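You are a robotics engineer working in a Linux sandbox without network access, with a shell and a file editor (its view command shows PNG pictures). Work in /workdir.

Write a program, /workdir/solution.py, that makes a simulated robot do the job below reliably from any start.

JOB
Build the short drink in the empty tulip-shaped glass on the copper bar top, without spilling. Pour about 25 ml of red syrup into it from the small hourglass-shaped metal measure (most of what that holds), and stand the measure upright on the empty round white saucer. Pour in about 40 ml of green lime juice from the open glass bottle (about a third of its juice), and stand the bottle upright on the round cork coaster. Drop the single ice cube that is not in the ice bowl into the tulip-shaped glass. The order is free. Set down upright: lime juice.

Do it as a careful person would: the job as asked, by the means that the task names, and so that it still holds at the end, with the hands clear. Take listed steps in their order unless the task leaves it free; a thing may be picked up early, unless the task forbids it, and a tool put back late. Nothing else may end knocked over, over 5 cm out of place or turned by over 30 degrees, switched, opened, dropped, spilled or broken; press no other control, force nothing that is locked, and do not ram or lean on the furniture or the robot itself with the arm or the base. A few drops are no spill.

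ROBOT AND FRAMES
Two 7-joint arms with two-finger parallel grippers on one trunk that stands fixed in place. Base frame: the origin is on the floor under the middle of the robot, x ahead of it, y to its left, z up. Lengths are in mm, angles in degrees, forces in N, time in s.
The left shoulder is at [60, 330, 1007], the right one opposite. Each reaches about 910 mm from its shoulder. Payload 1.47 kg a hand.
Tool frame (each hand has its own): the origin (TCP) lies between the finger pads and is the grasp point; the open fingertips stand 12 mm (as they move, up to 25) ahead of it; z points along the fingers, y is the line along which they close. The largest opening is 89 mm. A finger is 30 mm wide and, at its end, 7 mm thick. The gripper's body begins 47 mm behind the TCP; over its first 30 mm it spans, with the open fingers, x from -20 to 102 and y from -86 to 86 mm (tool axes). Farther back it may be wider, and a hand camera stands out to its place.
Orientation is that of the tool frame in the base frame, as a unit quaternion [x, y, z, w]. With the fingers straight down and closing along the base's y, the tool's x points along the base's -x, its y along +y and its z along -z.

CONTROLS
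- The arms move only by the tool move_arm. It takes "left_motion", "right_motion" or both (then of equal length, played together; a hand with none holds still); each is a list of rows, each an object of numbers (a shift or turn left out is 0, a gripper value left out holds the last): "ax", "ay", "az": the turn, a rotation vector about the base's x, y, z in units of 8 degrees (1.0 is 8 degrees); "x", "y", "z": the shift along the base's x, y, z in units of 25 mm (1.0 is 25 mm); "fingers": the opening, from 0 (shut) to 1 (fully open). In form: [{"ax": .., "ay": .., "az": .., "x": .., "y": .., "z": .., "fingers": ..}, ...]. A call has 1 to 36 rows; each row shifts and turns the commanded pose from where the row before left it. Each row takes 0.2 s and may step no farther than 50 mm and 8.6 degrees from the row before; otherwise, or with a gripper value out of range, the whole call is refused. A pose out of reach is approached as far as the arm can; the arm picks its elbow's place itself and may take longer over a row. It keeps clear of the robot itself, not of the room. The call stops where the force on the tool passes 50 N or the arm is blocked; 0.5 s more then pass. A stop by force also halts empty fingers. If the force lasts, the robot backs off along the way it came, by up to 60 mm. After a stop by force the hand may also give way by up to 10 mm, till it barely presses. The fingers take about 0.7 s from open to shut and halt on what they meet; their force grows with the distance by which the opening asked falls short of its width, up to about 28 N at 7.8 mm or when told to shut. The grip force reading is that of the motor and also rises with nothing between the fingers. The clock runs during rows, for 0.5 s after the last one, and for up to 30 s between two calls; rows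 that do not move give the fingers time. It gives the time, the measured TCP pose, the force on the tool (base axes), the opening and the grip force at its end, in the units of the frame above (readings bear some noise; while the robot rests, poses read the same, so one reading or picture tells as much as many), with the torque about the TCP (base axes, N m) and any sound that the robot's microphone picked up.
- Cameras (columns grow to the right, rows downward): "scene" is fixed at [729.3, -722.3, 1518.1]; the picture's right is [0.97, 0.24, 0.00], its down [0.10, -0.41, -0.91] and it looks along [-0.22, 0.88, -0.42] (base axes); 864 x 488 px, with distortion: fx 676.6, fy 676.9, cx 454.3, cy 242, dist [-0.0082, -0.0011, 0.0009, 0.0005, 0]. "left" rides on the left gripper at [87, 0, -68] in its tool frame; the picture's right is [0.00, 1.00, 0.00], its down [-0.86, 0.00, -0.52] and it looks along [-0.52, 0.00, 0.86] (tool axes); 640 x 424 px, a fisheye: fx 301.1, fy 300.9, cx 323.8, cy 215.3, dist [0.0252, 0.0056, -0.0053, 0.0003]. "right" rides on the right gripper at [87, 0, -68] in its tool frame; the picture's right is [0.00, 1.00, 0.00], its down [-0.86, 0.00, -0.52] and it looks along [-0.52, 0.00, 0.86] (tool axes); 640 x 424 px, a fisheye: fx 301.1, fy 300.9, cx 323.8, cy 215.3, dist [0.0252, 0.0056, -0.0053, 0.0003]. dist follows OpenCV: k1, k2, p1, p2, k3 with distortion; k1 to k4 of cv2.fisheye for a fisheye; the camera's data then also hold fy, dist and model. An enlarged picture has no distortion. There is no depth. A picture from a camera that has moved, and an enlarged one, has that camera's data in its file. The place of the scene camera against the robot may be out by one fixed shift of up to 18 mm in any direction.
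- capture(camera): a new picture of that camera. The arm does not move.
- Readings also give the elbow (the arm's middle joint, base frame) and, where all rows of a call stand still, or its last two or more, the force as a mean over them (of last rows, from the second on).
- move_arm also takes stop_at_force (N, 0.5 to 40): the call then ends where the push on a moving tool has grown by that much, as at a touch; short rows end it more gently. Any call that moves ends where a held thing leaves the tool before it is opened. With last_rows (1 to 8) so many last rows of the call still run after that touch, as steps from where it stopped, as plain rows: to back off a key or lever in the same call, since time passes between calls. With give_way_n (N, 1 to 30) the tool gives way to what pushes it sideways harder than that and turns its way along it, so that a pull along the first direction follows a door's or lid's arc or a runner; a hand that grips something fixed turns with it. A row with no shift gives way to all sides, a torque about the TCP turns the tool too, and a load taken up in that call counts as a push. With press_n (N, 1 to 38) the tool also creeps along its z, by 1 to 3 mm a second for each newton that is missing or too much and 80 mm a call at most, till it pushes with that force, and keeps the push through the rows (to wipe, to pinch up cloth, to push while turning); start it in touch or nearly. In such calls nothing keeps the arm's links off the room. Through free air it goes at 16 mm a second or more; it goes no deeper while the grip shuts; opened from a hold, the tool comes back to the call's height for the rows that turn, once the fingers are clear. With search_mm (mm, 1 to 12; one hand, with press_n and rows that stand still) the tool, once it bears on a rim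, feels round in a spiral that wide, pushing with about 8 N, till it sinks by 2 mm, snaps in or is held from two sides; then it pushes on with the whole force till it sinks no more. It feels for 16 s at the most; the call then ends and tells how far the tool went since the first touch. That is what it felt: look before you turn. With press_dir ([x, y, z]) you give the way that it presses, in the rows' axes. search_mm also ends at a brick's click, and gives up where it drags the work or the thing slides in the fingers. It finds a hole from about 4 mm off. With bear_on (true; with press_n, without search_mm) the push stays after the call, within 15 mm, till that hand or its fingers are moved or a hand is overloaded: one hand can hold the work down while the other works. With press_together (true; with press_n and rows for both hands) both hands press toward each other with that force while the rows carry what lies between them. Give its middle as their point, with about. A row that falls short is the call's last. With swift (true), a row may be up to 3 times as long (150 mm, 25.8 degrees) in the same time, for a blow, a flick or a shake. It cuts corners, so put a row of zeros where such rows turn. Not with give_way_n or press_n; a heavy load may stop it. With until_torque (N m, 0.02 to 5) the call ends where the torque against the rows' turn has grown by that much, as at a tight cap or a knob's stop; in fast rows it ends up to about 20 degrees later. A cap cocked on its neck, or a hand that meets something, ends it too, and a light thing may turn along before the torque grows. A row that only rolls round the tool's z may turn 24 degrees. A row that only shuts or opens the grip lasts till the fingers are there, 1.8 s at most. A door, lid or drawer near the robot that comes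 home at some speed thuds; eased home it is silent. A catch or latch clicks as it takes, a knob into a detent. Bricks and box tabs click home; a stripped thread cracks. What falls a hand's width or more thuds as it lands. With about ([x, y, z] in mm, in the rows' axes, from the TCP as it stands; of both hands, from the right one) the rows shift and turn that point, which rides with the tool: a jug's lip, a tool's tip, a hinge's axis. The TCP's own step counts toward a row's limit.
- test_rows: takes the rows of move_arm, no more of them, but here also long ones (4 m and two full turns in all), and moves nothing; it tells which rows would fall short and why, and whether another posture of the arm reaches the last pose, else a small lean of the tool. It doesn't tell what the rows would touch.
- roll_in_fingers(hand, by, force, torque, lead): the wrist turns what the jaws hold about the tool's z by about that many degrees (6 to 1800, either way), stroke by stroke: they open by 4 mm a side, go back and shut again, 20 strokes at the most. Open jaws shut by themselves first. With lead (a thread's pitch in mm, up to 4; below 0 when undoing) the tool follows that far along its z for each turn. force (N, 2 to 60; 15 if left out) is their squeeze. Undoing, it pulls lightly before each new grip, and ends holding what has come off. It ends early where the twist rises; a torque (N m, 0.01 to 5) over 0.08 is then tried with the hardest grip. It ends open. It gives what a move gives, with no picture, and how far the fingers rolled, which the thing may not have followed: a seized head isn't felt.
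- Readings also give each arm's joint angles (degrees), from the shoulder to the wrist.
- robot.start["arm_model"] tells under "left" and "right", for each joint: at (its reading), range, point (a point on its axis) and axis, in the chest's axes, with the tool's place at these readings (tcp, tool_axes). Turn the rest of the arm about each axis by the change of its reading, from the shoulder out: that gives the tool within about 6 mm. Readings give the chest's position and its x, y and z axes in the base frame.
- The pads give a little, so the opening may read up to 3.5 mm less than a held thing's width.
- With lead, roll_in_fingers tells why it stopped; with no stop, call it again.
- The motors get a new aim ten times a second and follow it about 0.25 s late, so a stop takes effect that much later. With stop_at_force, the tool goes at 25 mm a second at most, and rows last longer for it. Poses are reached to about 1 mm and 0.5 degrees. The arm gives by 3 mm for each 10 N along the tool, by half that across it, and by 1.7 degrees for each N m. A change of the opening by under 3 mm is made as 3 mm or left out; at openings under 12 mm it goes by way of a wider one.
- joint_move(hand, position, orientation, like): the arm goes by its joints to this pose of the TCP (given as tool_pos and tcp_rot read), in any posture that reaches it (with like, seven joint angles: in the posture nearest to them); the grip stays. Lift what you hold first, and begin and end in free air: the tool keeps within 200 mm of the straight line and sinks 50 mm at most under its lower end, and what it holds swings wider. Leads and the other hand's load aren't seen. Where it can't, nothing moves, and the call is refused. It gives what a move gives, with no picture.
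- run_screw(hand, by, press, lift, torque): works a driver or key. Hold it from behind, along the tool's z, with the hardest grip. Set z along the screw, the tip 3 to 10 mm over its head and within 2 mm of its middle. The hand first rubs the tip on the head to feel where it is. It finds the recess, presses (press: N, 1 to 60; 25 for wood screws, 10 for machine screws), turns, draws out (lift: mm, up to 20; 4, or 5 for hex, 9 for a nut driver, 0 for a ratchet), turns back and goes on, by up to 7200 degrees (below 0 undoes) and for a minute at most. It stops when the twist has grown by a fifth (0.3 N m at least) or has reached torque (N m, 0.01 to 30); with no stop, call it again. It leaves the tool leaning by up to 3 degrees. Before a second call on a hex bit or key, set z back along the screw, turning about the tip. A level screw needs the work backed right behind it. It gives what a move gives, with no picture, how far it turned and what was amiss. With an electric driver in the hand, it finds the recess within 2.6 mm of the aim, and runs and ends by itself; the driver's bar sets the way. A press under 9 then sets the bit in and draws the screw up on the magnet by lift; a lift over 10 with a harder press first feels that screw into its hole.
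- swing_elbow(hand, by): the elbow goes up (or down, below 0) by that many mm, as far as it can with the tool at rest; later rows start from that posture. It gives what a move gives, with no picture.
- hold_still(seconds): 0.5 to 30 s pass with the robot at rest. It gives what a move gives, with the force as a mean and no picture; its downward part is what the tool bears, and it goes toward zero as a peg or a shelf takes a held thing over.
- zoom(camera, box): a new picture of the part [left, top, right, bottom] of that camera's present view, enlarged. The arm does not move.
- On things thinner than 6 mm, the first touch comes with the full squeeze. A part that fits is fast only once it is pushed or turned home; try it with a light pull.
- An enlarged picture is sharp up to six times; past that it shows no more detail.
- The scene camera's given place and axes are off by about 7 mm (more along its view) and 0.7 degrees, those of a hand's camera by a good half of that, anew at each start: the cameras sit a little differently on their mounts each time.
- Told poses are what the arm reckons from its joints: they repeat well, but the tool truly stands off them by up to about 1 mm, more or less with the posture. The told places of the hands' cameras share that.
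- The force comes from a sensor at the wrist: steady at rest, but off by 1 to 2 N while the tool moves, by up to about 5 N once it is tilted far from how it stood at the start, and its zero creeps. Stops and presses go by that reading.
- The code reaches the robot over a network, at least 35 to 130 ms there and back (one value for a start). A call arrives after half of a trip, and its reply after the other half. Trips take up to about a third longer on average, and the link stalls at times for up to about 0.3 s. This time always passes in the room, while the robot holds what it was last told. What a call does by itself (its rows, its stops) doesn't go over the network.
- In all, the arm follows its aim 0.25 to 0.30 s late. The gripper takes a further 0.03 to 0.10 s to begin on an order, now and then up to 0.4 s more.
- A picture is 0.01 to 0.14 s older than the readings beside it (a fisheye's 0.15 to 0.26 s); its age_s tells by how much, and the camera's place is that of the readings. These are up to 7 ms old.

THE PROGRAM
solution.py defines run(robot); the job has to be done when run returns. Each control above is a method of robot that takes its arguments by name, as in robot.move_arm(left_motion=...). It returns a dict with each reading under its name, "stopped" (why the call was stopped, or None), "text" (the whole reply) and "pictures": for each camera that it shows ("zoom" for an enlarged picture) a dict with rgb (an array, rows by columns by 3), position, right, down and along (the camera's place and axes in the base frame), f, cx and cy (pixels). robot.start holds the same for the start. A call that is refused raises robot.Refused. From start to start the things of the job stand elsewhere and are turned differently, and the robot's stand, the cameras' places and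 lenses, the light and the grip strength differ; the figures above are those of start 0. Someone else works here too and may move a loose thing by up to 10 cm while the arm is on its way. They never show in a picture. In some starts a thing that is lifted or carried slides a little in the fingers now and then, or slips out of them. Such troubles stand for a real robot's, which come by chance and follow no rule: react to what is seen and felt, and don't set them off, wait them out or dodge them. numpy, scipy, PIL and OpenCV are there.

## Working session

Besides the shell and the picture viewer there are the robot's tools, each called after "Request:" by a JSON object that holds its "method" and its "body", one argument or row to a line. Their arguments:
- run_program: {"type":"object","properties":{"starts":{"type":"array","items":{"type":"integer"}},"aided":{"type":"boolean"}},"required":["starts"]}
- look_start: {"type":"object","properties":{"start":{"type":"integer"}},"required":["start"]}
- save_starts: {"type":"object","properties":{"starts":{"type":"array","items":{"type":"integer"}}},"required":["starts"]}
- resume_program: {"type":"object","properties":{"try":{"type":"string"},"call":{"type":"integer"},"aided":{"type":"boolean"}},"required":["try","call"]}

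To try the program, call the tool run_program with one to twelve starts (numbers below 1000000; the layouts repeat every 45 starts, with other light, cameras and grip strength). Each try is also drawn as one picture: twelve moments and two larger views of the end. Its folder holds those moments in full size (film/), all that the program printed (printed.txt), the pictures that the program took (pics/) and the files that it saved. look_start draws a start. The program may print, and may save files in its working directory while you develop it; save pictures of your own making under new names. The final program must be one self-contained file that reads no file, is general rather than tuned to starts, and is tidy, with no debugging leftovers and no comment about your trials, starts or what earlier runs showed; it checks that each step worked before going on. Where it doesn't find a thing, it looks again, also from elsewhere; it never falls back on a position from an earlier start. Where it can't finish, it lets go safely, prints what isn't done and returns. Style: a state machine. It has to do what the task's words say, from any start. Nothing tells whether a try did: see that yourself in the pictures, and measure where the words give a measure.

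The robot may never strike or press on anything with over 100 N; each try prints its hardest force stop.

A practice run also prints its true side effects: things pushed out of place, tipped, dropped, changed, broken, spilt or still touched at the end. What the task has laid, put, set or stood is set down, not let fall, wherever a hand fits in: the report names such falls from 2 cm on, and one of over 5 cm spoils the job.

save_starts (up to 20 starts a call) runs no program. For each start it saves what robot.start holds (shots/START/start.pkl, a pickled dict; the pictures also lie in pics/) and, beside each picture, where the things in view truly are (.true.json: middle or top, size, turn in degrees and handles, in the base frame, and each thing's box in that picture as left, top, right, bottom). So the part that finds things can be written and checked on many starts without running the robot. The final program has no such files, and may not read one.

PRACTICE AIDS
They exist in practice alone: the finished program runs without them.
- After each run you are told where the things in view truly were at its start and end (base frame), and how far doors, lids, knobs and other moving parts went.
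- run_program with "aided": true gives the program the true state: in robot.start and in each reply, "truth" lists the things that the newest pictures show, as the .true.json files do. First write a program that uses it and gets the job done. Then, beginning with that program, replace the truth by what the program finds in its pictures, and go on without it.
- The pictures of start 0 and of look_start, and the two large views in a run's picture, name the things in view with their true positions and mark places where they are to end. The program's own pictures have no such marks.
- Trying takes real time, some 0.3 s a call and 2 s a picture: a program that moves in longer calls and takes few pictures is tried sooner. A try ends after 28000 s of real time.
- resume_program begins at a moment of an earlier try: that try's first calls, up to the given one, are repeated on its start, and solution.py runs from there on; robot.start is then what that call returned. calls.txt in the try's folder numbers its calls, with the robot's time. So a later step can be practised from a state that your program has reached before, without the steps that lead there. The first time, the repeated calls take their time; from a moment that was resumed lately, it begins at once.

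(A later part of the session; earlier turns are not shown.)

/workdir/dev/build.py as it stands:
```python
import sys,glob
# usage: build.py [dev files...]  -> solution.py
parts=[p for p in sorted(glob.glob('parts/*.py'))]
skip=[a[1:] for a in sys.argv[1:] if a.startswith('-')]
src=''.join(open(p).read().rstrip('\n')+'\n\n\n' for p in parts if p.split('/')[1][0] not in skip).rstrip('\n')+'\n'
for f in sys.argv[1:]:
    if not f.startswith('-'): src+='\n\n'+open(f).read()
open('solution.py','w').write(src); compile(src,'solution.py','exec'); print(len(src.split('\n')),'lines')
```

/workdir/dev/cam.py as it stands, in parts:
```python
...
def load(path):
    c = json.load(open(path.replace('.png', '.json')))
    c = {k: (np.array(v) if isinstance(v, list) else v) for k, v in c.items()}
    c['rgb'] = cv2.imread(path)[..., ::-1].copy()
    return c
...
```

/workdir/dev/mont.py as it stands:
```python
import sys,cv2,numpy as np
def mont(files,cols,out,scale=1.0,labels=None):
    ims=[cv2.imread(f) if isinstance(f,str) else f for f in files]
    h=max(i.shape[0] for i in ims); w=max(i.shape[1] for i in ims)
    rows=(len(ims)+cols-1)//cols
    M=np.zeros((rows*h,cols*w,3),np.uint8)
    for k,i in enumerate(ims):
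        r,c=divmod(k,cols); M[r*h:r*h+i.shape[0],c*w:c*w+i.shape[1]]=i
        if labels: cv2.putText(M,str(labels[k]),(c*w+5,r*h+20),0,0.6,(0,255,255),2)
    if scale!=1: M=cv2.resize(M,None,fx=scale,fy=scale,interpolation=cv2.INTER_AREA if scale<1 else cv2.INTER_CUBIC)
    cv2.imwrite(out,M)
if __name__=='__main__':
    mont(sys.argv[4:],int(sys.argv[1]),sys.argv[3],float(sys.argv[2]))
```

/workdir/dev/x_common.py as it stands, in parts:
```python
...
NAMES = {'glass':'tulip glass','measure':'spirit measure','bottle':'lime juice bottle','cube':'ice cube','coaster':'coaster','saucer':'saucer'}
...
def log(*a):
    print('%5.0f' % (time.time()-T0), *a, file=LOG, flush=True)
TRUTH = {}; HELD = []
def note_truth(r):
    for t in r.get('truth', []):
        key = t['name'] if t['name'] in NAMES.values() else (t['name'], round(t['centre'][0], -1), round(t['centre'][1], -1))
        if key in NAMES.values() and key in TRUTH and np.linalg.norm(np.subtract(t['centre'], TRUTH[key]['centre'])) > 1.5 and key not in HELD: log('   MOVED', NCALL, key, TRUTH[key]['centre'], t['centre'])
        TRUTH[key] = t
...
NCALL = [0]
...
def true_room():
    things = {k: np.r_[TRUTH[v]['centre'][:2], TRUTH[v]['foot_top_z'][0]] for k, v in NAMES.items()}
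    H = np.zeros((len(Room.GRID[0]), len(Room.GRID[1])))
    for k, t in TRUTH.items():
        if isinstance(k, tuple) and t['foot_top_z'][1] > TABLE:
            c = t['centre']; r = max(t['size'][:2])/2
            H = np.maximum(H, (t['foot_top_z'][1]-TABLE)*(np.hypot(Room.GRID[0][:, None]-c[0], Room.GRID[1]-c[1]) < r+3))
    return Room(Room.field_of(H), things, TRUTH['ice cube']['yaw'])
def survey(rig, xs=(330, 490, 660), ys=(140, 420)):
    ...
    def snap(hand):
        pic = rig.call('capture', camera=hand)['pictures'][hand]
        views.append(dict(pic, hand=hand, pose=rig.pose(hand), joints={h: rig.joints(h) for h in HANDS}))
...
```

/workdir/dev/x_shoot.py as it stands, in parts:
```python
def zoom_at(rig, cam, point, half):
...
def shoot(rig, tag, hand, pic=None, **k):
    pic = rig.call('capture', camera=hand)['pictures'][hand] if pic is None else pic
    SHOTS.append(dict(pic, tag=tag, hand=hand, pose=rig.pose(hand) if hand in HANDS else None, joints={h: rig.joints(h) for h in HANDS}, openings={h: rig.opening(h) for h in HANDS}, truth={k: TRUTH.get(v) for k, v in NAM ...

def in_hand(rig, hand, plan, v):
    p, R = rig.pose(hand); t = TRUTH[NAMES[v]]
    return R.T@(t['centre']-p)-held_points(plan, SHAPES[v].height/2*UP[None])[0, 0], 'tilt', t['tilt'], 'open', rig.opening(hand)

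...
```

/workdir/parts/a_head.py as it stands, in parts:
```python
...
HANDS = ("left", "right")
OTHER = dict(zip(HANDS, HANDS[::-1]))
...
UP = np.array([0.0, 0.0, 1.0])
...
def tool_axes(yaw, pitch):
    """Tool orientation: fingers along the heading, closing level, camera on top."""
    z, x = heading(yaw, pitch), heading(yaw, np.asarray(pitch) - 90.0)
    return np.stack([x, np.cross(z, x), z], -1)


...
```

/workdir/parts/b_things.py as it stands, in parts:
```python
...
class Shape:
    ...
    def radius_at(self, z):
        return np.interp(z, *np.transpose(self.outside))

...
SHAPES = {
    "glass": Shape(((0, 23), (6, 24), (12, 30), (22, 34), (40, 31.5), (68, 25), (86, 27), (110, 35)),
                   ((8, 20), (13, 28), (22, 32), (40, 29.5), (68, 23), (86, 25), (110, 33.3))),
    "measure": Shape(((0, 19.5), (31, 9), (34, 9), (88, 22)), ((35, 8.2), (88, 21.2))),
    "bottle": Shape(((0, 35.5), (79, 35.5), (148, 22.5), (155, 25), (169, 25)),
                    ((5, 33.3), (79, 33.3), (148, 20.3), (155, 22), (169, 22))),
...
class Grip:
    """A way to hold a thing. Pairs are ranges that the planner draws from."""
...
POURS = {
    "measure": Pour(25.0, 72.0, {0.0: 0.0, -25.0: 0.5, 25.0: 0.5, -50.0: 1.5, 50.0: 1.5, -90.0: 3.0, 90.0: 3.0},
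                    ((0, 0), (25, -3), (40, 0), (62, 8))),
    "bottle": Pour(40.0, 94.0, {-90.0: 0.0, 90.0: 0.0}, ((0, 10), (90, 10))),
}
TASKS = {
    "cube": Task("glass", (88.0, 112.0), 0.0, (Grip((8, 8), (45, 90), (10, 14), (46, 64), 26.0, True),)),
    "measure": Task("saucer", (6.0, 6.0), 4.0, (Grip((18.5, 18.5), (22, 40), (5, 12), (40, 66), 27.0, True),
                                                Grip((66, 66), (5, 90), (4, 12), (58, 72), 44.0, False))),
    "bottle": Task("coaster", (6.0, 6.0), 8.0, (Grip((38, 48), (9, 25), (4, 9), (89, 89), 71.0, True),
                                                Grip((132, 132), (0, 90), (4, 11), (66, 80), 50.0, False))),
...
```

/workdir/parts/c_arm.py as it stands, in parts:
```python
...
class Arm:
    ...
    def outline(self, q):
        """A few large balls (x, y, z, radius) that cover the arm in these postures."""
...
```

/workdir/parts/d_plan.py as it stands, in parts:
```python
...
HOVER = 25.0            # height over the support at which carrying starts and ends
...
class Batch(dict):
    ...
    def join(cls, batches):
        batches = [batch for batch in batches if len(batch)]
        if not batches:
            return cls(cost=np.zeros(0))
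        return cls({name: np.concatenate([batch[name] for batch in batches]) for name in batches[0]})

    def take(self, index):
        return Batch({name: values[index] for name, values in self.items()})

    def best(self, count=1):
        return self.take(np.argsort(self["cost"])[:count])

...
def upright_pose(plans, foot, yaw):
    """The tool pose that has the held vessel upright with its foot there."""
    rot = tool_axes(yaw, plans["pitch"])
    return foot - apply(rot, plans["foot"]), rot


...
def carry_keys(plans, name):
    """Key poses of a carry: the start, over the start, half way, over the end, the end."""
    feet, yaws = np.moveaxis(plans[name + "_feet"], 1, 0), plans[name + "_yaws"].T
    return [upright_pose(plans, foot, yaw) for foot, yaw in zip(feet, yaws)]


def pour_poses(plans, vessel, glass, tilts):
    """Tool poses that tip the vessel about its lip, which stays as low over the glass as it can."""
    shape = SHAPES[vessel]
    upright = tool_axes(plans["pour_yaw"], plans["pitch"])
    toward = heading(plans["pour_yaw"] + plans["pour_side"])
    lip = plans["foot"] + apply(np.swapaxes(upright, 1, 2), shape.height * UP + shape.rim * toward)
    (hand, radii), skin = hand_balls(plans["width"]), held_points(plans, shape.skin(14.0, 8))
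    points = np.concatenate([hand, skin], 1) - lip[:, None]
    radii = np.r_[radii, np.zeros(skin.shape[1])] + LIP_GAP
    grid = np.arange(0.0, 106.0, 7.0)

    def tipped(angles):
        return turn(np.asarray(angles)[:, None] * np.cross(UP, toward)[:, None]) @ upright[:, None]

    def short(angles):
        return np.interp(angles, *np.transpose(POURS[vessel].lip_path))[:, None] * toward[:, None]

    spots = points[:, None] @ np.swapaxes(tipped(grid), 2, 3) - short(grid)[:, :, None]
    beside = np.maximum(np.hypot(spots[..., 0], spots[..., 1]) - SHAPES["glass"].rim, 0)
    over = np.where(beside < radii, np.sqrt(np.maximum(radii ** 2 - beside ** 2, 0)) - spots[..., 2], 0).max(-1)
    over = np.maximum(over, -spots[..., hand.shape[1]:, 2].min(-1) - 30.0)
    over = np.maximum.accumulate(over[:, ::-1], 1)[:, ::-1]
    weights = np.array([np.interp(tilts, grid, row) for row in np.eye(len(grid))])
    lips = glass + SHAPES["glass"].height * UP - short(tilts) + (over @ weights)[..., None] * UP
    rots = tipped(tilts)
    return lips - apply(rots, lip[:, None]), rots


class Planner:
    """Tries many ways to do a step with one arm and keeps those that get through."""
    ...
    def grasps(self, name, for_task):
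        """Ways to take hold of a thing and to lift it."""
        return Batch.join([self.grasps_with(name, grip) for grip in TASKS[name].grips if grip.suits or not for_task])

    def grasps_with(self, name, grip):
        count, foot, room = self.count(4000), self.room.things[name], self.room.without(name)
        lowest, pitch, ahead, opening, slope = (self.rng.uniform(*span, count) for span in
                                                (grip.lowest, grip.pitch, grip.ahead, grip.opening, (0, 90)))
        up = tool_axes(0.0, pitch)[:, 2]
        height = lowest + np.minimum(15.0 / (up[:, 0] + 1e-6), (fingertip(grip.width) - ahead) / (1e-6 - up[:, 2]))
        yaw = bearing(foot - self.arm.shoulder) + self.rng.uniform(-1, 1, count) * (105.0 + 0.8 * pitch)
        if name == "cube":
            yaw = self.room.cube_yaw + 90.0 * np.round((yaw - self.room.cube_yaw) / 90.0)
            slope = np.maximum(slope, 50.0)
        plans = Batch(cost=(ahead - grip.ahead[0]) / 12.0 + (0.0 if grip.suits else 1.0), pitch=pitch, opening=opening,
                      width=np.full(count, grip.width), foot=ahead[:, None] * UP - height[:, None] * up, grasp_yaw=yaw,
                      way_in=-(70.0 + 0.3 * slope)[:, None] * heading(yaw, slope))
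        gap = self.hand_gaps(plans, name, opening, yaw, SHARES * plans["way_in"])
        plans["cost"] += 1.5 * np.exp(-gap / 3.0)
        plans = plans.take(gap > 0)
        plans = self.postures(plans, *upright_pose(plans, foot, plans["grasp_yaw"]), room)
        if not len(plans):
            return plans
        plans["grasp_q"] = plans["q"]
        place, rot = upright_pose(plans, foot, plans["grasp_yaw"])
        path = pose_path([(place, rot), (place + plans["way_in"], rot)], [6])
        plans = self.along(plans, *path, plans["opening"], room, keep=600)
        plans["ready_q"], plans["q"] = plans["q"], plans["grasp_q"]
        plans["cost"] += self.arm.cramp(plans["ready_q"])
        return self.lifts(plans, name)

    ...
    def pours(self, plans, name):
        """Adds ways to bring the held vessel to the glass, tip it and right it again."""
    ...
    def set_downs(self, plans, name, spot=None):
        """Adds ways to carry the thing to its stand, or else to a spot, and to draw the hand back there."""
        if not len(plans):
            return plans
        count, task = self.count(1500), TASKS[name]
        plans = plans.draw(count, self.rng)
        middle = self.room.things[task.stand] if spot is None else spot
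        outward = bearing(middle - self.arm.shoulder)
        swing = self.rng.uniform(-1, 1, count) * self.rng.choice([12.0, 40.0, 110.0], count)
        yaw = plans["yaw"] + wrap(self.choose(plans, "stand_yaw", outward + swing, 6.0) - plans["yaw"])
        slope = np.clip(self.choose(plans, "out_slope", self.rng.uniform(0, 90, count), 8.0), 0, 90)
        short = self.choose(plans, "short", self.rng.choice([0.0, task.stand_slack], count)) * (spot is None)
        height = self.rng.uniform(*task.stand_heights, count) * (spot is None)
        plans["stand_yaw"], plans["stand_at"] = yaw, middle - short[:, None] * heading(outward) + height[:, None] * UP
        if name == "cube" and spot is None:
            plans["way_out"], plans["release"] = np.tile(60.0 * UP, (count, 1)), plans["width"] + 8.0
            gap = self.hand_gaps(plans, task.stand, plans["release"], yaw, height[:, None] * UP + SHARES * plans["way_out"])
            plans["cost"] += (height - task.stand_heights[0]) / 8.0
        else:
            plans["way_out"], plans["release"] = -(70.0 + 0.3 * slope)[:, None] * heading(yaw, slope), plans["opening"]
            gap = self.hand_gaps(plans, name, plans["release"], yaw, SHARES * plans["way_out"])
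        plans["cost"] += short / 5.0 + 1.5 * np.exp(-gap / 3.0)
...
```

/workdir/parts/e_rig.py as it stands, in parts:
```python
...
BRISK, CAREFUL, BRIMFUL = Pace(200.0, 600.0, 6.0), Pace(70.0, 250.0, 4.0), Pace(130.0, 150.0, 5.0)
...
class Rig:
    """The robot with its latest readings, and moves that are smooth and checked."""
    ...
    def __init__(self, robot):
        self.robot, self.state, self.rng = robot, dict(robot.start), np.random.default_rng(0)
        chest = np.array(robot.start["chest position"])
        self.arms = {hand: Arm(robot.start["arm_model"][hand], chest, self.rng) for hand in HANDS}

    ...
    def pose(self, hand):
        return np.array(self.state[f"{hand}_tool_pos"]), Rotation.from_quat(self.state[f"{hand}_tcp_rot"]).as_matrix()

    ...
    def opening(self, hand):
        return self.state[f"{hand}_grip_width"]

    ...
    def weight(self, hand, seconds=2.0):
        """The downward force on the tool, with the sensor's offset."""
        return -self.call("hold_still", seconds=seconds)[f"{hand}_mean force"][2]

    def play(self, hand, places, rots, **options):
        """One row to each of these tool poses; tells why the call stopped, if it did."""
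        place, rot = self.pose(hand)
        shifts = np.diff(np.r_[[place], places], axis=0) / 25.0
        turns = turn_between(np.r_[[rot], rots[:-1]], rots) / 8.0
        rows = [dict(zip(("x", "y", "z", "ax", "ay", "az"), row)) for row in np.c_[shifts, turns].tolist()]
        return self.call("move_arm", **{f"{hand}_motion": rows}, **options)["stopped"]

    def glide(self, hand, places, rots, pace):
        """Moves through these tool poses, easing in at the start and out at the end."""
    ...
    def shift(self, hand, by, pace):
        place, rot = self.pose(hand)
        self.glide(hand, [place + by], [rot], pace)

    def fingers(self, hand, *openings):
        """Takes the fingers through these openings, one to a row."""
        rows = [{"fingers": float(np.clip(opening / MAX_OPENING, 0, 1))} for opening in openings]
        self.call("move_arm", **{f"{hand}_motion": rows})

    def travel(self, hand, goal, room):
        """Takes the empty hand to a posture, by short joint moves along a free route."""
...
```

```bash
cd /workdir; cat > /tmp/a.py <<'E'
import pickle,sys; sys.path.insert(0,'dev')
from mont import mont; import cv2
ims=[];lab=[]
for st in (2,3,4,5):
    S=[s for s in pickle.load(open(f'runs/019_start{st}/shots.pkl','rb')) if s['tag'] in ('closed measure','lifted measure','carry pour measure','carry stand measure') and 'model' in s]
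    S=(S+S[-1:]*8)[:8]
    ims+=[s['rgb'][110:424,180:470,::-1] for s in S]; lab+=[f"{st} {s['tag'][:10]} {s['truth']['measure']['tilt']}" for s in S]
mont(ims,8,'view/a.png',0.8,lab)
E
python3 /tmp/a.py
```

```text
(no output)
```

View /workdir/view/a.png

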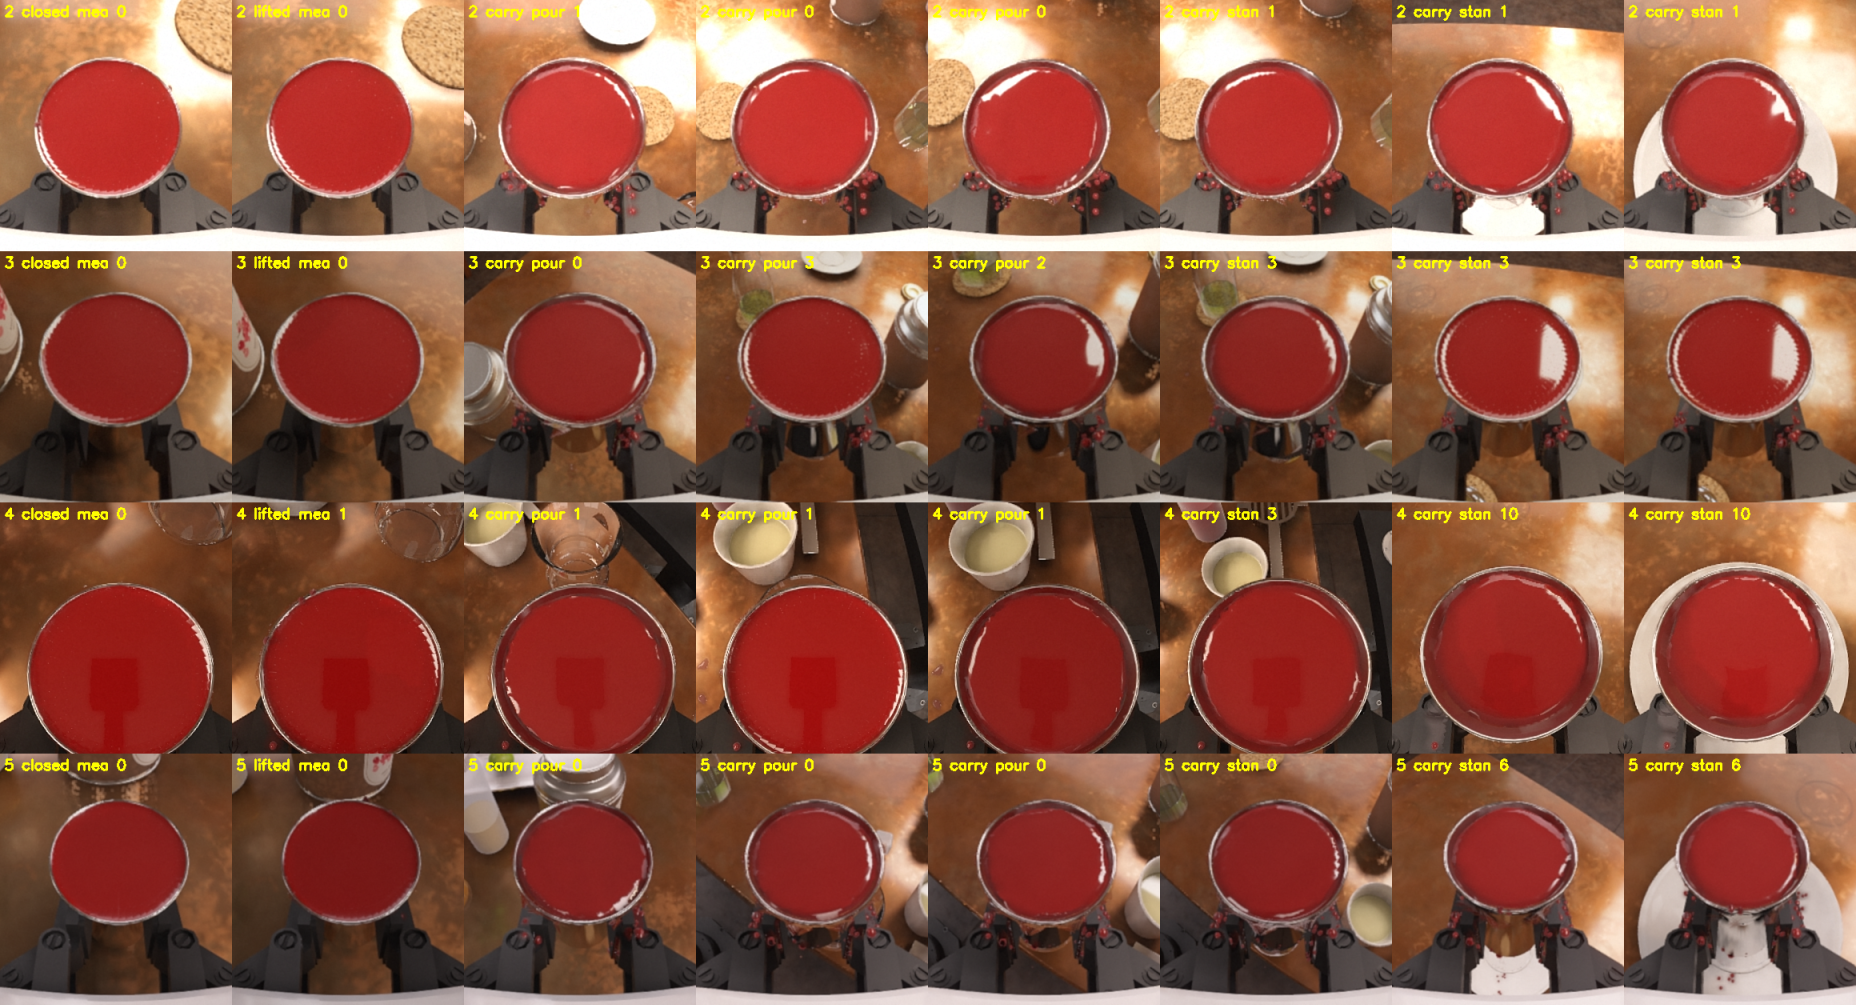

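```bash
cd /workdir; cat > dev/x_exp.py <<'E'
def restore(robot, run):
    views, truth, start = pickle.load(open(f'/workdir/runs/{run}/survey.pkl', 'rb'))
    robot.start['pictures'] = start['pictures']; TRUTH.update(truth); note_truth(robot.start)
    if 'arm_model' not in robot.start: robot.start['arm_model'] = start['arm_model']
def run2(robot):
    restore(robot, RUN); rig = Rig(robot); room = true_room(); v = 'measure'
    TASKS[v] = replace(TASKS[v], grips=(GRIP,)); POURS[v] = replace(POURS[v], sides={SIDE: 0.}, **POURKW)
    opts = []
    for hand in HANDS:
        planner = Planner(rig.arms[hand], replace(room, other=rig.outline(OTHER[hand])))
        p = planner.set_downs(planner.pours(planner.grasps(v, True), v), v)
        if len(p): opts.append((p['cost'].min(), hand, p.best()))
    _, hand, plan = min(opts); other = OTHER[hand]; room = replace(room, other=rig.outline(other)); glass = room.things['glass']
    log('MOVE', NCALL, v, hand, {k: np.round(plan[k][0], 1).tolist() for k in ('cost', 'pitch', 'opening', 'foot', 'grasp_yaw', 'way_in', 'pour_yaw', 'pour_side', 'stand_yaw') if k in plan})
    rig.fingers(hand, plan['opening'][0], plan['opening'][0]); rig.travel(hand, plan['ready_q'][0], room)
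    foot = room.things[v]; place, rot = upright_pose(plan, foot, plan['grasp_yaw'])
    rig.glide(hand, place, rot, CAREFUL); w = plan['width'][0]; HELD[:] = [NAMES[v]]
    rig.fingers(hand, *np.arange(min(w+9, plan['opening'][0]), w-9, -3.2), 0, 0)
    def look(tag):
        shoot(rig, tag, hand); log(tag, NCALL, rig.state['clock'], in_hand(rig, hand, plan, v))
    look('closed'); rig.shift(hand, HOVER*UP, BRIMFUL); look('lifted')
    def carry(name):
        keys = carry_keys(plan, name)
        for ks in (keys[1:2], keys[2:4], keys[4:]):
            rig.glide(hand, np.concatenate([k[0] for k in ks]), np.concatenate([k[1] for k in ks]), BRIMFUL); look('carry '+name)
    def poses(tilts):
        p, r = pour_poses(plan, v, glass, tilts); return p[0], r[0]
    carry('pour'); shoot(rig, 'before', 'scene', zoom_at(rig, other, glass+60*UP, 150))
    log(rig.play(hand, *poses(TILT*np.array(SHARES_)), swift=True)); look('tilt'); rig.weight(hand, 1.0); look('tilt')
    rig.glide(hand, *poses(np.linspace(TILT, 0, 12)[1:]), BRISK); look('back')
    carry('stand'); shoot(rig, 'after', 'scene', zoom_at(rig, other, glass+60*UP, 150))
    shoot(rig, 'after', 'scene', zoom_at(rig, other, (glass+foot)/2, 100+np.linalg.norm(glass-foot)/2))
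    for k in range(WIGGLE): rig.shift(hand, 80*UP, BRIMFUL); rig.shift(hand, -80*UP, BRIMFUL); look('wiggle')
    place, rot = upright_pose(plan, plan['stand_at'], plan['stand_yaw'])
    st = rig.play(hand, place+np.arange(20, -7, -1.5)[:, None]*UP, np.tile(rot, (18, 1, 1)), stop_at_force=3.0); log('down', bool(st), rig.pose(hand)[0]-place)
    w = rig.opening(hand); rig.fingers(hand, w+3, w+7, plan['release'][0], plan['release'][0]); rig.shift(hand, plan['way_out'][0], CAREFUL); look('left')
E
cat > dev/p.py <<'E'
RUN = '019_start5'; GRIP = Grip((66, 66), (12, 25), (12, 13), (58, 72), 44.0, True); SIDE = 0.; POURKW = {}; TILT = 54.; SHARES_ = [0.13, 0.42, 0.74, 1]; WIGGLE = 5
E
python3 dev/build.py dev/x_common.py dev/x_shoot.py dev/x_exp.py dev/p.py; sed -n 40,43p runs/019_start5/calls.txt
```

```text
1052 lines
40 47.1 s joint_move
41 49.1 s joint_move
42 49.2 s capture
43 70.4 s move_arm
```

Request:
{"method": "resume_program", "body": {
  "try": "019_start5",
  "call": 42,
  "aided": true
}}

```text
start 5: the program ran to its end; ended at 134 s after 51 calls; force stops 0; side effects: none; picture: runs/020_start5/film.png
truly, at the start (base frame, mm): spirit measure middle [620.0, -82.0, 984.0], turned -73.0 degrees; tulip glass middle [391.0, -484.0, 995.0], turned 21.0 degrees; saucer middle [874.0, -120.0, 950.0], turned -37.0 degrees; lime juice bottle middle [455.0, -184.0, 1025.0], turned 141.0 degrees; coaster middle [679.0, -237.0, 943.0], turned 176.0 degrees; ice cube middle [527.0, -478.0, 952.0], turned -72.0 degrees; mint sprig middle [438.0, -10.0, 1106.0], turned 64.0 degrees; bottle cap middle [406.0, 116.0, 1106.0], turned 100.0 degrees; nozzle cap middle [489.0, 86.0, 1113.0], turned 90.0 degrees; long mocktail middle [438.0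, -10.0, 1018.0], turned 90.0 degrees; glass bottle middle [406.0, 116.0, 1025.0], turned 100.0 degrees; tea syrup bottle middle [489.0, 86.0, 1021.0], turned 90.0 degrees; tin lid middle [627.0, 85.0, 1085.0], turned 59.0 degrees; tea tin middle [627.0, 85.0, 1015.0], turned 59.0 degrees; lime middle [495.0, 241.0, 968.0], turned 93.0 degrees; garnish plate middle [531.0, 243.0, 951.0], turned 92.0 degrees
truly, at the end (base frame, mm): spirit measure middle [873.0, -109.0, 990.0], turned -104.0 degrees; tulip glass middle [391.0, -484.0, 995.0], turned 21.0 degrees; saucer middle [874.0, -120.0, 950.0], turned -37.0 degrees; lime juice bottle middle [455.0, -184.0, 1025.0], turned 141.0 degrees; coaster middle [679.0, -237.0, 943.0], turned 176.0 degrees; ice cube middle [527.0, -478.0, 952.0], turned -72.0 degrees; tin lid middle [627.0, 85.0, 1085.0], turned 59.0 degrees; tea tin middle [627.0, 85.0, 1015.0], turned 59.0 degrees; bottle cap middle [850.0, -550.0, 946.0], turned 90.0 degrees; mint sprig middle [438.0, -10.0, 1106.0], turned 64.0 degrees; long mocktail middle [438.0, -10.0, 1018.0], turned 90.0 degrees; tin lid middle [666.0, -556.0, 1085.0], turned 118.0 degrees; nozzle cap middle [489.0, 86.0, 1113.0], turned 90.0 degrees; tea syrup bottle middle [489.0, 86.0, 1021.0], turned 90.0 degrees; tea tin middle [666.0, -556.0, 1015.0], turned 118.0 degrees
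```

```bash
cd /workdir; cat > dev/last.sh <<'E'
cd /workdir; R=$(ls -t runs | head -1); cut -c1-200 runs/$R/log.txt; python3 - $R <<'P'
import pickle,sys; sys.path.insert(0,'dev')
from mont import mont; import cv2
S=pickle.load(open(f'runs/{sys.argv[1]}/shots.pkl','rb'))
H=[s for s in S if 'model' in s and s['hand']!='scene' and s['tag']!='wiggle']; H=[H[i] for i in (0,4,5,6,7,-2)]
mont([s['rgb'][124:424,170:470,::-1] for s in H],6,'view/b.png',1,[s['tag'] for s in H])
Z=[s for s in S if 'model' not in s]; mont([cv2.resize(s['rgb'][...,::-1],(600,600)) for s in Z],3,'view/c.png',1,[s['tag'] for s in Z])
import numpy as np; a,b=cv2.imread('view/b.png'),cv2.imread('view/c.png'); cv2.imwrite('view/a.png',np.r_[a,b])
P
E
bash dev/last.sh
```

```text
   39 MOVE [0] measure right {'cost': 4.0, 'pitch': 23.4, 'opening': 70.2, 'foot': [-75.6, 0.0, 45.4], 'grasp_yaw': 74.0, 'way_in': [-3.8, -13.3, 93.4], 'pour_yaw': 49.4, 'pour_side': 0.0, 'stand_yaw'
   56 closed [8] 68.3 (array([ 0.6, -0.4, -0.2]), 'tilt', 0, 'open', 42.0)
   61 lifted [10] 70.1 (array([ 0.8, -0.3,  0.1]), 'tilt', 0, 'open', 42.0)
   69 carry pour [12] 72.8 (array([ 0.3, -0.8, -0. ]), 'tilt', 0, 'open', 42.0)
   88 carry pour [14] 79.3 (array([ 0.4, -0.1,  0. ]), 'tilt', 0, 'open', 42.0)
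   96 carry pour [16] 81.8 (array([-0.2, -0.3,  0.2]), 'tilt', 0, 'open', 42.0)
  106 None
  108 tilt [19] 83.4 (array([ 0.7, -0.6,  0.7]), 'tilt', 54, 'open', 42.0)
  119 tilt [21] 85.1 (array([ 0.4, -0.6,  0.4]), 'tilt', 53, 'open', 42.0)
  131 back [23] 88.4 (array([ 1.2, -0.6,  3. ]), 'tilt', 4, 'open', 41.7)
  134 carry stand [25] 89.9 (array([ 1.2, -1.1,  3.3]), 'tilt', 4, 'open', 41.7)
  146 carry stand [28] 98.8 (array([-0. , -1.7,  2.3]), 'tilt', 5, 'open', 41.7)
  151 carry stand [30] 101.5 (array([ 1.3, -1.7,  2.6]), 'tilt', 5, 'open', 41.7)
  159 wiggle [35] 106.6 (array([ 0.7, -1.9,  3.1]), 'tilt', 5, 'open', 41.7)
  167 wiggle [38] 111.5 (array([ 0.1, -4.3,  2.7]), 'tilt', 7, 'open', 41.2)
  173 wiggle [41] 116.4 (array([-0.5, -4.5,  2.6]), 'tilt', 7, 'open', 41.2)
  179 wiggle [44] 121.3 (array([-0.1, -4.2,  2.6]), 'tilt', 7, 'open', 41.2)
  185 wiggle [47] 126.2 (array([-0.2, -4.6,  2.8]), 'tilt', 7, 'open', 41.2)
  189 down True [[-0.1 -0.5  3.7]]
  193 left [51] 134.3 (array([ 4.6, -9.5, 82.3]), 'tilt', 0, 'open', 70.0)
```

View /workdir/view/a.png

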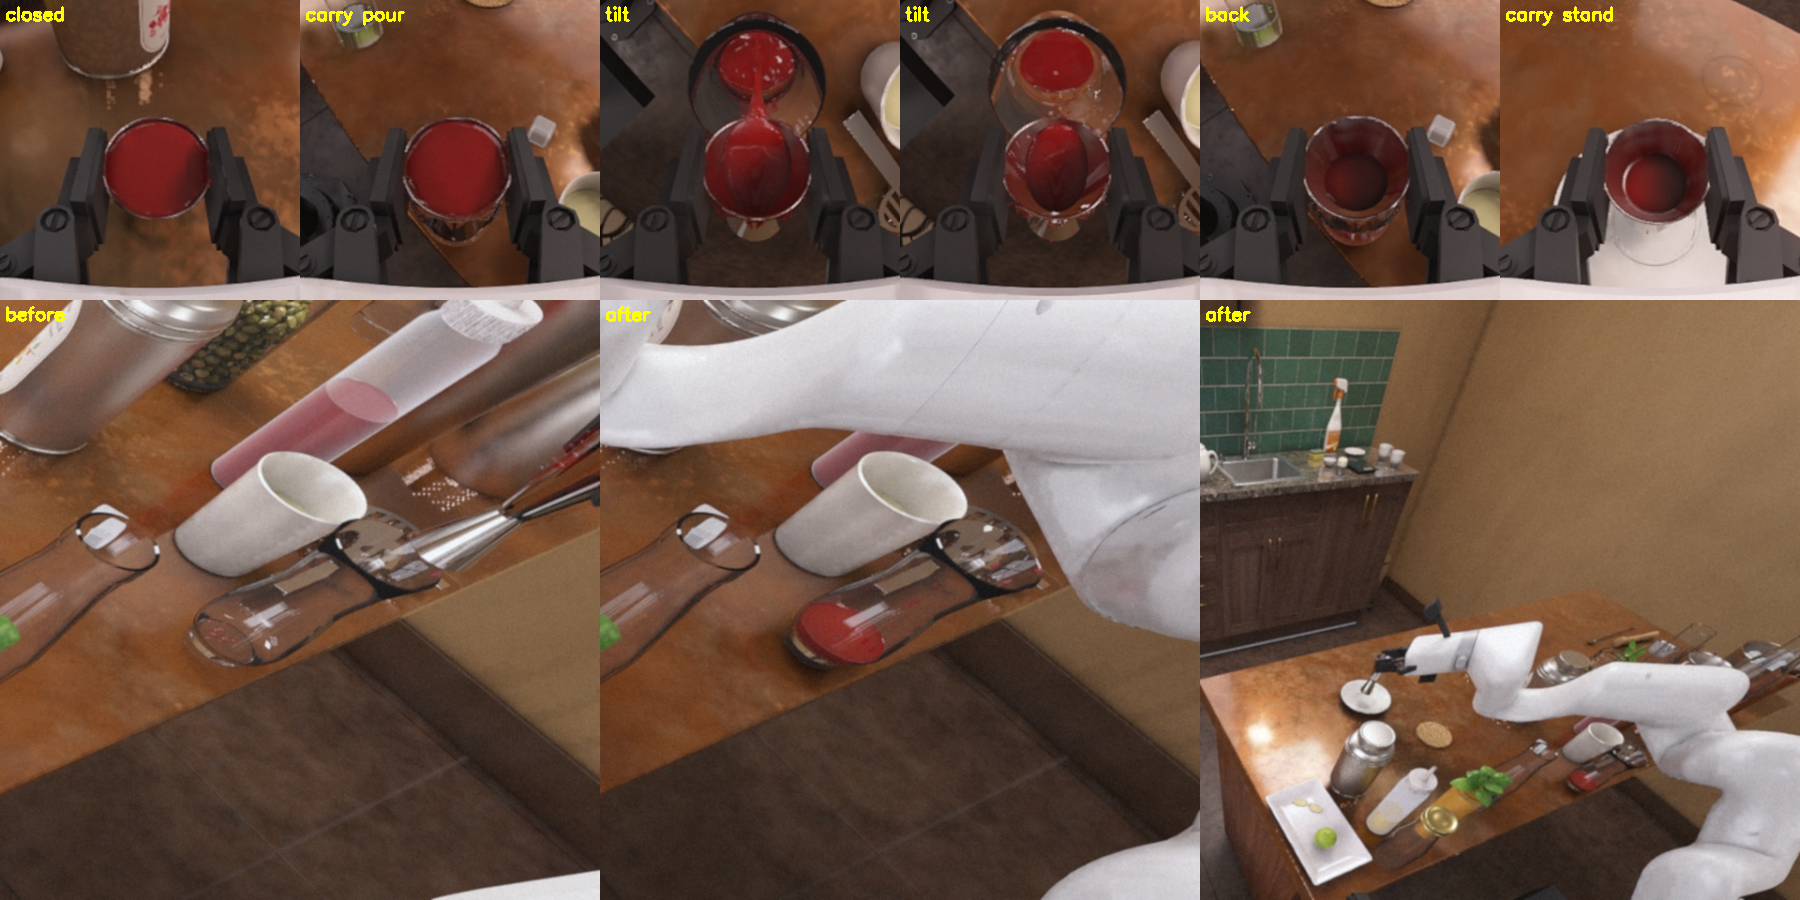

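```bash
cd /workdir; python3 - <<'E'
p='dev/x_exp.py'; s=open(p).read()
s=s.replace("    carry('pour'); shoot(","    for k in range(PRE): rig.shift(hand, 60*UP, BRIMFUL); rig.shift(hand, -60*UP, BRIMFUL); look('wiggle')\n    carry('pour'); shoot(")
open(p,'w').write(s)
E
cat > dev/p.py <<'E'
RUN = '019_start5'; GRIP = Grip((47, 47), (12, 20), (6, 8), (58, 72), 39.0, True); SIDE = 0.; POURKW = {}; TILT = 54.; SHARES_ = [0.13, 0.42, 0.74, 1]; WIGGLE = 4; PRE = 12
E
python3 dev/build.py dev/x_common.py dev/x_shoot.py dev/x_exp.py dev/p.py
```

```text
1053 lines
```

Request:
{"method": "resume_program", "body": {
  "try": "019_start5",
  "call": 42,
  "aided": true
}}

```text
start 5: the program ran to its end; ended at 183 s after 83 calls; force stops 0; side effects: spilled 5 ml or g; something was spilt; picture: runs/021_start5/film.png
truly, at the start (base frame, mm): spirit measure middle [620.0, -82.0, 984.0], turned -73.0 degrees; tulip glass middle [391.0, -484.0, 995.0], turned 21.0 degrees; saucer middle [874.0, -120.0, 950.0], turned -37.0 degrees; lime juice bottle middle [455.0, -184.0, 1025.0], turned 141.0 degrees; coaster middle [679.0, -237.0, 943.0], turned 176.0 degrees; ice cube middle [527.0, -478.0, 952.0], turned -72.0 degrees; mint sprig middle [438.0, -10.0, 1106.0], turned 64.0 degrees; bottle cap middle [406.0, 116.0, 1106.0], turned 100.0 degrees; nozzle cap middle [489.0, 86.0, 1113.0], turned 90.0 degrees; long mocktail middle [438.0, -10.0, 1018.0], turned 90.0 degrees; glass bottle middle [406.0, 116.0, 1025.0], turned 100.0 degrees; tea syrup bottle middle [489.0, 86.0, 1021.0], turned 90.0 degrees; tin lid middle [627.0, 85.0, 1085.0], turned 59.0 degrees; tea tin middle [627.0, 85.0, 1015.0], turned 59.0 degrees; lime middle [495.0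, 241.0, 968.0], turned 93.0 degrees; garnish plate middle [531.0, 243.0, 951.0], turned 92.0 degrees
truly, at the end (base frame, mm): spirit measure middle [870.0, -124.0, 990.0], turned -136.0 degrees; tulip glass middle [391.0, -484.0, 995.0], turned 21.0 degrees; saucer middle [874.0, -120.0, 950.0], turned -37.0 degrees; lime juice bottle middle [455.0, -184.0, 1025.0], turned 141.0 degrees; coaster middle [679.0, -237.0, 943.0], turned 176.0 degrees; ice cube middle [527.0, -478.0, 952.0], turned -72.0 degrees; tea tin middle [627.0, 85.0, 1015.0], turned 59.0 degrees; tin lid middle [627.0, 85.0, 1085.0], turned 59.0 degrees; bottle cap middle [850.0, -550.0, 946.0], turned 90.0 degrees; tea tin middle [666.0, -556.0, 1015.0], turned 118.0 degrees; long mocktail middle [438.0, -10.0, 1018.0], turned 90.0 degrees; tin lid middle [666.0, -556.0, 1085.0], turned 118.0 degrees; tea syrup bottle middle [489.0, 86.0, 1021.0], turned 90.0 degrees; mint sprig middle [438.0, -10.0, 1106.0], turned 64.0 degrees; nozzle cap middle [489.0, 86.0, 1113.0], turned 90.0 degrees
```

```bash
cd /workdir; bash dev/last.sh | sed 's/array//; s/ \+/ /g'
```

```text
 4 MOVE [0] measure right {'cost': 4.1, 'pitch': 15.7, 'opening': 71.0, 'foot': [-60.2, 0.0, 23.8], 'grasp_yaw': 111.4, 'way_in': [7.1, -18.1, 91.3], 'pour_yaw': 49.8, 'pour_side': 0.0, 'stand_yaw'
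 18 closed [7] 64.6 (([-0.1, -0.6, 0.1]), 'tilt', 0, 'open', 36.7)
 23 lifted [9] 66.5 (([-3.1, -1.3, -2.4]), 'tilt', 7, 'open', 37.5)
 36 wiggle [12] 71.0 (([-3.1, -1. , -3. ]), 'tilt', 7, 'open', 37.5)
 51 wiggle [15] 75.7 (([-2.6, -0.8, -3.5]), 'tilt', 7, 'open', 37.5)
 64 wiggle [18] 80.2 (([-3.5, -1.2, -3.4]), 'tilt', 7, 'open', 37.5)
 77 wiggle [21] 84.7 (([-3.1, -1.6, -2.9]), 'tilt', 7, 'open', 37.5)
 90 wiggle [24] 89.2 (([-2.7, -1.7, -3.1]), 'tilt', 7, 'open', 37.5)
 101 wiggle [27] 93.7 (([-3.5, -1.4, -2.5]), 'tilt', 7, 'open', 37.5)
 114 wiggle [30] 98.2 (([ 1.9, -0.4, -4.2]), 'tilt', 8, 'open', 35.3)
 126 wiggle [33] 102.7 (([ 1.9, -0.7, -3.7]), 'tilt', 8, 'open', 35.3)
 138 wiggle [36] 107.2 (([ 1.8, -0.5, -3.2]), 'tilt', 8, 'open', 35.3)
 151 wiggle [39] 111.7 (([ 3.7, -0.5, -4.1]), 'tilt', 8, 'open', 33.9)
 164 wiggle [42] 116.2 (([ 3.9, -0.3, -4.1]), 'tilt', 8, 'open', 33.9)
 176 wiggle [45] 120.7 (([10.3, 0.2, -4.3]), 'tilt', 10, 'open', 30.8)
 184 carry pour [47] 123.6 (([ 9.6, 0.3, -4.9]), 'tilt', 10, 'open', 30.8)
 204 carry pour [49] 131.1 (([10.2, 0.5, -4.2]), 'tilt', 10, 'open', 30.8)
 209 carry pour [51] 132.8 (([10.7, 0.4, -4.8]), 'tilt', 10, 'open', 30.8)
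 217 None
 218 tilt [54] 134.5 (([10.1, 0.3, -4.3]), 'tilt', 64, 'open', 30.8)
 227 tilt [56] 136.2 (([10.8, -0.1, -4.6]), 'tilt', 64, 'open', 30.8)
 236 back [58] 139.5 (([10.3, -0.1, -4.3]), 'tilt', 10, 'open', 30.8)
 240 carry stand [60] 142.3 (([10.5, 0.3, -4.3]), 'tilt', 10, 'open', 30.8)
 248 carry stand [63] 151.5 (([21.1, -0.5, -4.6]), 'tilt', 10, 'open', 26.0)
 253 carry stand [65] 154.8 (([20. , 0. , -5.2]), 'tilt', 9, 'open', 26.0)
 259 wiggle [70] 159.9 (([20.5, -0.1, -4. ]), 'tilt', 9, 'open', 26.0)
 263 wiggle [73] 164.9 (([20.7, -0.4, -4.6]), 'tilt', 9, 'open', 26.0)
 267 wiggle [76] 169.8 (([20.3, 0.2, -5. ]), 'tilt', 9, 'open', 26.0)
 271 wiggle [79] 174.7 (([20.8, -0. , -4.7]), 'tilt', 9, 'open', 26.0)
 275 down False [[ 0.3 0.2 -5.5]]
 280 left [83] 183.4 (([ 1.1, 0.5, 68.1]), 'tilt', 0, 'open', 70.8)
```

```bash
cd /workdir; cat > dev/p.py <<'E'
RUN = '019_start2'; GRIP = Grip((47, 47), (12, 20), (6, 8), (58, 72), 39.0, True); SIDE = 0.; POURKW = {}; TILT = 54.; SHARES_ = [0.13, 0.42, 0.74, 1]; WIGGLE = 0; PRE = 0
E
python3 dev/build.py dev/x_common.py dev/x_shoot.py dev/x_exp.py dev/p.py; sed -n 42,43p runs/019_start2/calls.txt
```

```text
1053 lines
42 47.7 s capture
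43 74.0 s move_arm
```

Request:
{"method": "resume_program", "body": {
  "try": "019_start2",
  "call": 42,
  "aided": true
}}

```text
start 2: the program ran to its end; ended at 106 s after 36 calls; force stops 0; side effects: none; picture: runs/022_start2/film.png
truly, at the start (base frame, mm): spirit measure middle [569.0, 267.0, 984.0], turned 53.0 degrees; tulip glass middle [529.0, 145.0, 995.0], turned 66.0 degrees; saucer middle [885.0, 213.0, 950.0], turned 43.0 degrees; lime juice bottle middle [439.0, -7.0, 1025.0], turned 179.0 degrees; coaster middle [689.0, 171.0, 943.0], turned 77.0 degrees; ice cube middle [430.0, 207.0, 952.0], turned -46.0 degrees; mint sprig middle [438.0, 390.0, 1106.0], turned 64.0 degrees; bottle cap middle [406.0, 516.0, 1106.0], turned 100.0 degrees; long mocktail middle [438.0, 390.0, 1018.0], turned 90.0 degrees; nozzle cap middle [489.0, 486.0, 1113.0], turned 90.0 degrees; nozzle cap middle [525.0, -288.0, 1113.0], turned 90.0 degrees; juice cup middle [472.0, -182.0, 975.0], turned 90.0 degrees; glass bottle middle [406.0, 516.0, 1025.0], turned 100.0 degrees; tea syrup bottle middle [489.0, 486.0, 1021.0], turned 90.0 degrees; hibiscus syrup bottle middle [525.0, -288.0, 1021.0], turned 90.0 degrees; tin lid middle [666.0, -156.0, 1085.0], turned 118.0 degrees
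truly, at the end (base frame, mm): spirit measure middle [885.0, 214.0, 990.0], turned 51.0 degrees; tulip glass middle [529.0, 145.0, 995.0], turned 66.0 degrees; saucer middle [885.0, 213.0, 950.0], turned 43.0 degrees; lime juice bottle middle [439.0, -7.0, 1025.0], turned 179.0 degrees; coaster middle [689.0, 171.0, 943.0], turned 77.0 degrees; ice cube middle [430.0, 207.0, 952.0], turned -46.0 degrees; tin lid middle [627.0, 485.0, 1085.0], turned 59.0 degrees; tea tin middle [627.0, 485.0, 1015.0], turned 59.0 degrees; shaker top middle [450.0, -535.0, 1004.0], turned 90.0 degrees; bottle cap middle [850.0, -150.0, 946.0], turned 90.0 degrees; tea carafe middle [460.0, -660.0, 1065.0], turned 90.0 degrees; nozzle cap middle [525.0, -288.0, 1113.0], turned 90.0 degrees; shaker tin middle [515.0, -420.0, 1027.0], turned 90.0 degrees; tin lid middle [666.0, -156.0, 1085.0], turned 118.0 degrees; tea tin middle [666.0, -156.0, 1015.0], turned 118.0 degrees; mint sprig middle [438.0, 390.0, 1106.0], turned 64.0 degrees
```

```bash
cd /workdir; bash dev/last.sh | sed 's/array//; s/ \+/ /g'
```

```text
 34 MOVE [0] measure left {'cost': 6.5, 'pitch': 15.1, 'opening': 68.0, 'foot': [-60.4, 0.0, 23.3], 'grasp_yaw': -1.5, 'way_in': [-16.4, 0.4, 92.6], 'pour_yaw': 5.0, 'pour_side': 0.0, 'stand_yaw': -
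 50 closed [9] 68.9 (([ 0.4, -0.6, -0.9]), 'tilt', 0, 'open', 37.9)
 56 lifted [11] 71.6 (([ 0.5, -0.7, -0.5]), 'tilt', 0, 'open', 37.9)
 64 carry pour [13] 74.4 (([ 1. , -0.3, -0.8]), 'tilt', 0, 'open', 37.9)
 73 carry pour [15] 77.5 (([ 0.4, 0. , -0.9]), 'tilt', 0, 'open', 37.9)
 77 carry pour [17] 78.6 (([ 0.7, -0.5, -1.2]), 'tilt', 0, 'open', 37.9)
 85 None
 87 tilt [20] 80.3 (([ 0.3, -0.2, -0.6]), 'tilt', 54, 'open', 37.9)
 95 tilt [22] 82.0 (([ 0.6, -1.1, -0.9]), 'tilt', 54, 'open', 37.9)
 107 back [24] 85.2 (([ 0.8, -0.3, -0.2]), 'tilt', 1, 'open', 37.9)
 111 carry stand [26] 87.7 (([ 0.6, -0.2, -0.7]), 'tilt', 1, 'open', 37.9)
 118 carry stand [28] 93.2 (([ 1.4, -0.5, -0.9]), 'tilt', 1, 'open', 37.9)
 122 carry stand [30] 96.5 (([ 1.1, -0.3, -0.7]), 'tilt', 1, 'open', 37.9)
 130 down True [[ 0.6 0.9 -2.3]]
 135 left [36] 106.0 (([-44.9, -0.5, 69.7]), 'tilt', 0, 'open', 68.0)
```

```bash
cd /workdir; cat > dev/p.py <<'E'
def run2(robot):
    restore(robot, '019_start5'); rig = Rig(robot); room = true_room(); v = 'measure'; hand = 'right'
    TASKS[v] = replace(TASKS[v], grips=(Grip((47, 47), (15, 16), (6, 8), (68, 72), 39.0, True),))
    room = replace(room, other=rig.outline('left')); planner = Planner(rig.arms[hand], room)
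    p = planner.grasps(v, True); plan = p.take(np.abs(p['grasp_yaw']-111) < 8).best()
    rig.fingers(hand, 70, 70); rig.travel(hand, plan['ready_q'][0], room); HELD[:] = [NAMES[v]]
    for pitch, top in [(15, 78), (15, 78), (15, 72), (25, 78), (35, 78), (15, 82), (25, 72), (15, 78)]:
        up = tool_axes(0., pitch)[2]; plan['pitch'][:] = pitch; plan['foot'][0] = 7*UP-(top-15/up[0])*up
        shoot(rig, 'x', hand); foot = true_room().things[v]; place, rot = upright_pose(plan, foot, plan['grasp_yaw'])
        rig.glide(hand, place, rot, CAREFUL); w = 2*SHAPES[v].radius_at(top)
        rig.fingers(hand, *np.arange(w+9, w-9, -3.2), 0, 0); out = []
        def look():
            shoot(rig, 'x', hand); d, _, t, _, o = in_hand(rig, hand, plan, v); out.append('%s t%d o%.1f' % (np.round(d).astype(int), t, o))
        look()
        for dz in (3, 7, 15, 0, 0):
            rig.shift(hand, dz*UP, BRIMFUL) if dz else rig.weight(hand, 5.); look()
        log(pitch, top, ' | '.join(out))
        rig.play(hand, place+np.arange(22, -22, -2.)[:, None]*UP, np.tile(rot, (22, 1, 1)), stop_at_force=3.0)
        w = rig.opening(hand); rig.fingers(hand, w+3, w+7, 60, 70)
E
python3 dev/build.py dev/x_common.py dev/x_shoot.py dev/x_exp.py dev/p.py
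```

```text
1071 lines
```

Request:
{"method": "resume_program", "body": {
  "try": "019_start5",
  "call": 42,
  "aided": true
}}

```text
start 5: the program ran to its end; ended at 275 s after 132 calls; force stops 0; side effects: spilled 7 ml or g; something was spilt; picture: runs/023_start5/film.png
truly, at the start (base frame, mm): spirit measure middle [620.0, -82.0, 984.0], turned -73.0 degrees; tulip glass middle [391.0, -484.0, 995.0], turned 21.0 degrees; saucer middle [874.0, -120.0, 950.0], turned -37.0 degrees; lime juice bottle middle [455.0, -184.0, 1025.0], turned 141.0 degrees; coaster middle [679.0, -237.0, 943.0], turned 176.0 degrees; ice cube middle [527.0, -478.0, 952.0], turned -72.0 degrees; mint sprig middle [438.0, -10.0, 1106.0], turned 64.0 degrees; bottle cap middle [406.0, 116.0, 1106.0], turned 100.0 degrees; nozzle cap middle [489.0, 86.0, 1113.0], turned 90.0 degrees; long mocktail middle [438.0, -10.0, 1018.0], turned 90.0 degrees; glass bottle middle [406.0, 116.0, 1025.0], turned 100.0 degrees; tea syrup bottle middle [489.0, 86.0, 1021.0], turned 90.0 degrees; tin lid middle [627.0, 85.0, 1085.0], turned 59.0 degrees; tea tin middle [627.0, 85.0, 1015.0], turned 59.0 degrees; lime middle [495.0, 241.0, 968.0], turned 93.0 degrees; garnish plate middle [531.0, 243.0, 951.0], turned 92.0 degrees
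truly, at the end (base frame, mm): spirit measure middle [610.0, -60.0, 984.0], turned -72.0 degrees; tulip glass middle [391.0, -484.0, 995.0], turned 21.0 degrees; saucer middle [874.0, -120.0, 950.0], turned -37.0 degrees; lime juice bottle middle [455.0, -184.0, 1025.0], turned 141.0 degrees; coaster middle [679.0, -237.0, 943.0], turned 176.0 degrees; ice cube middle [527.0, -478.0, 952.0], turned -72.0 degrees; tea tin middle [627.0, 85.0, 1015.0], turned 59.0 degrees; long mocktail middle [438.0, -10.0, 1018.0], turned 90.0 degrees; tin lid middle [627.0, 85.0, 1085.0], turned 59.0 degrees; tea syrup bottle middle [489.0, 86.0, 1021.0], turned 90.0 degrees; mint sprig middle [438.0, -10.0, 1106.0], turned 64.0 degrees; nozzle cap middle [489.0, 86.0, 1113.0], turned 90.0 degrees; glass bottle middle [406.0, 116.0, 1025.0], turned 100.0 degrees; ginger slice middle [583.0, 215.0, 947.0], turned 33.0 degrees; bottle cap middle [406.0, 116.0, 1106.0], turned 100.0 degrees; ginger slice middle [612.0, 241.0, 947.0], turned 66.0 degrees
```

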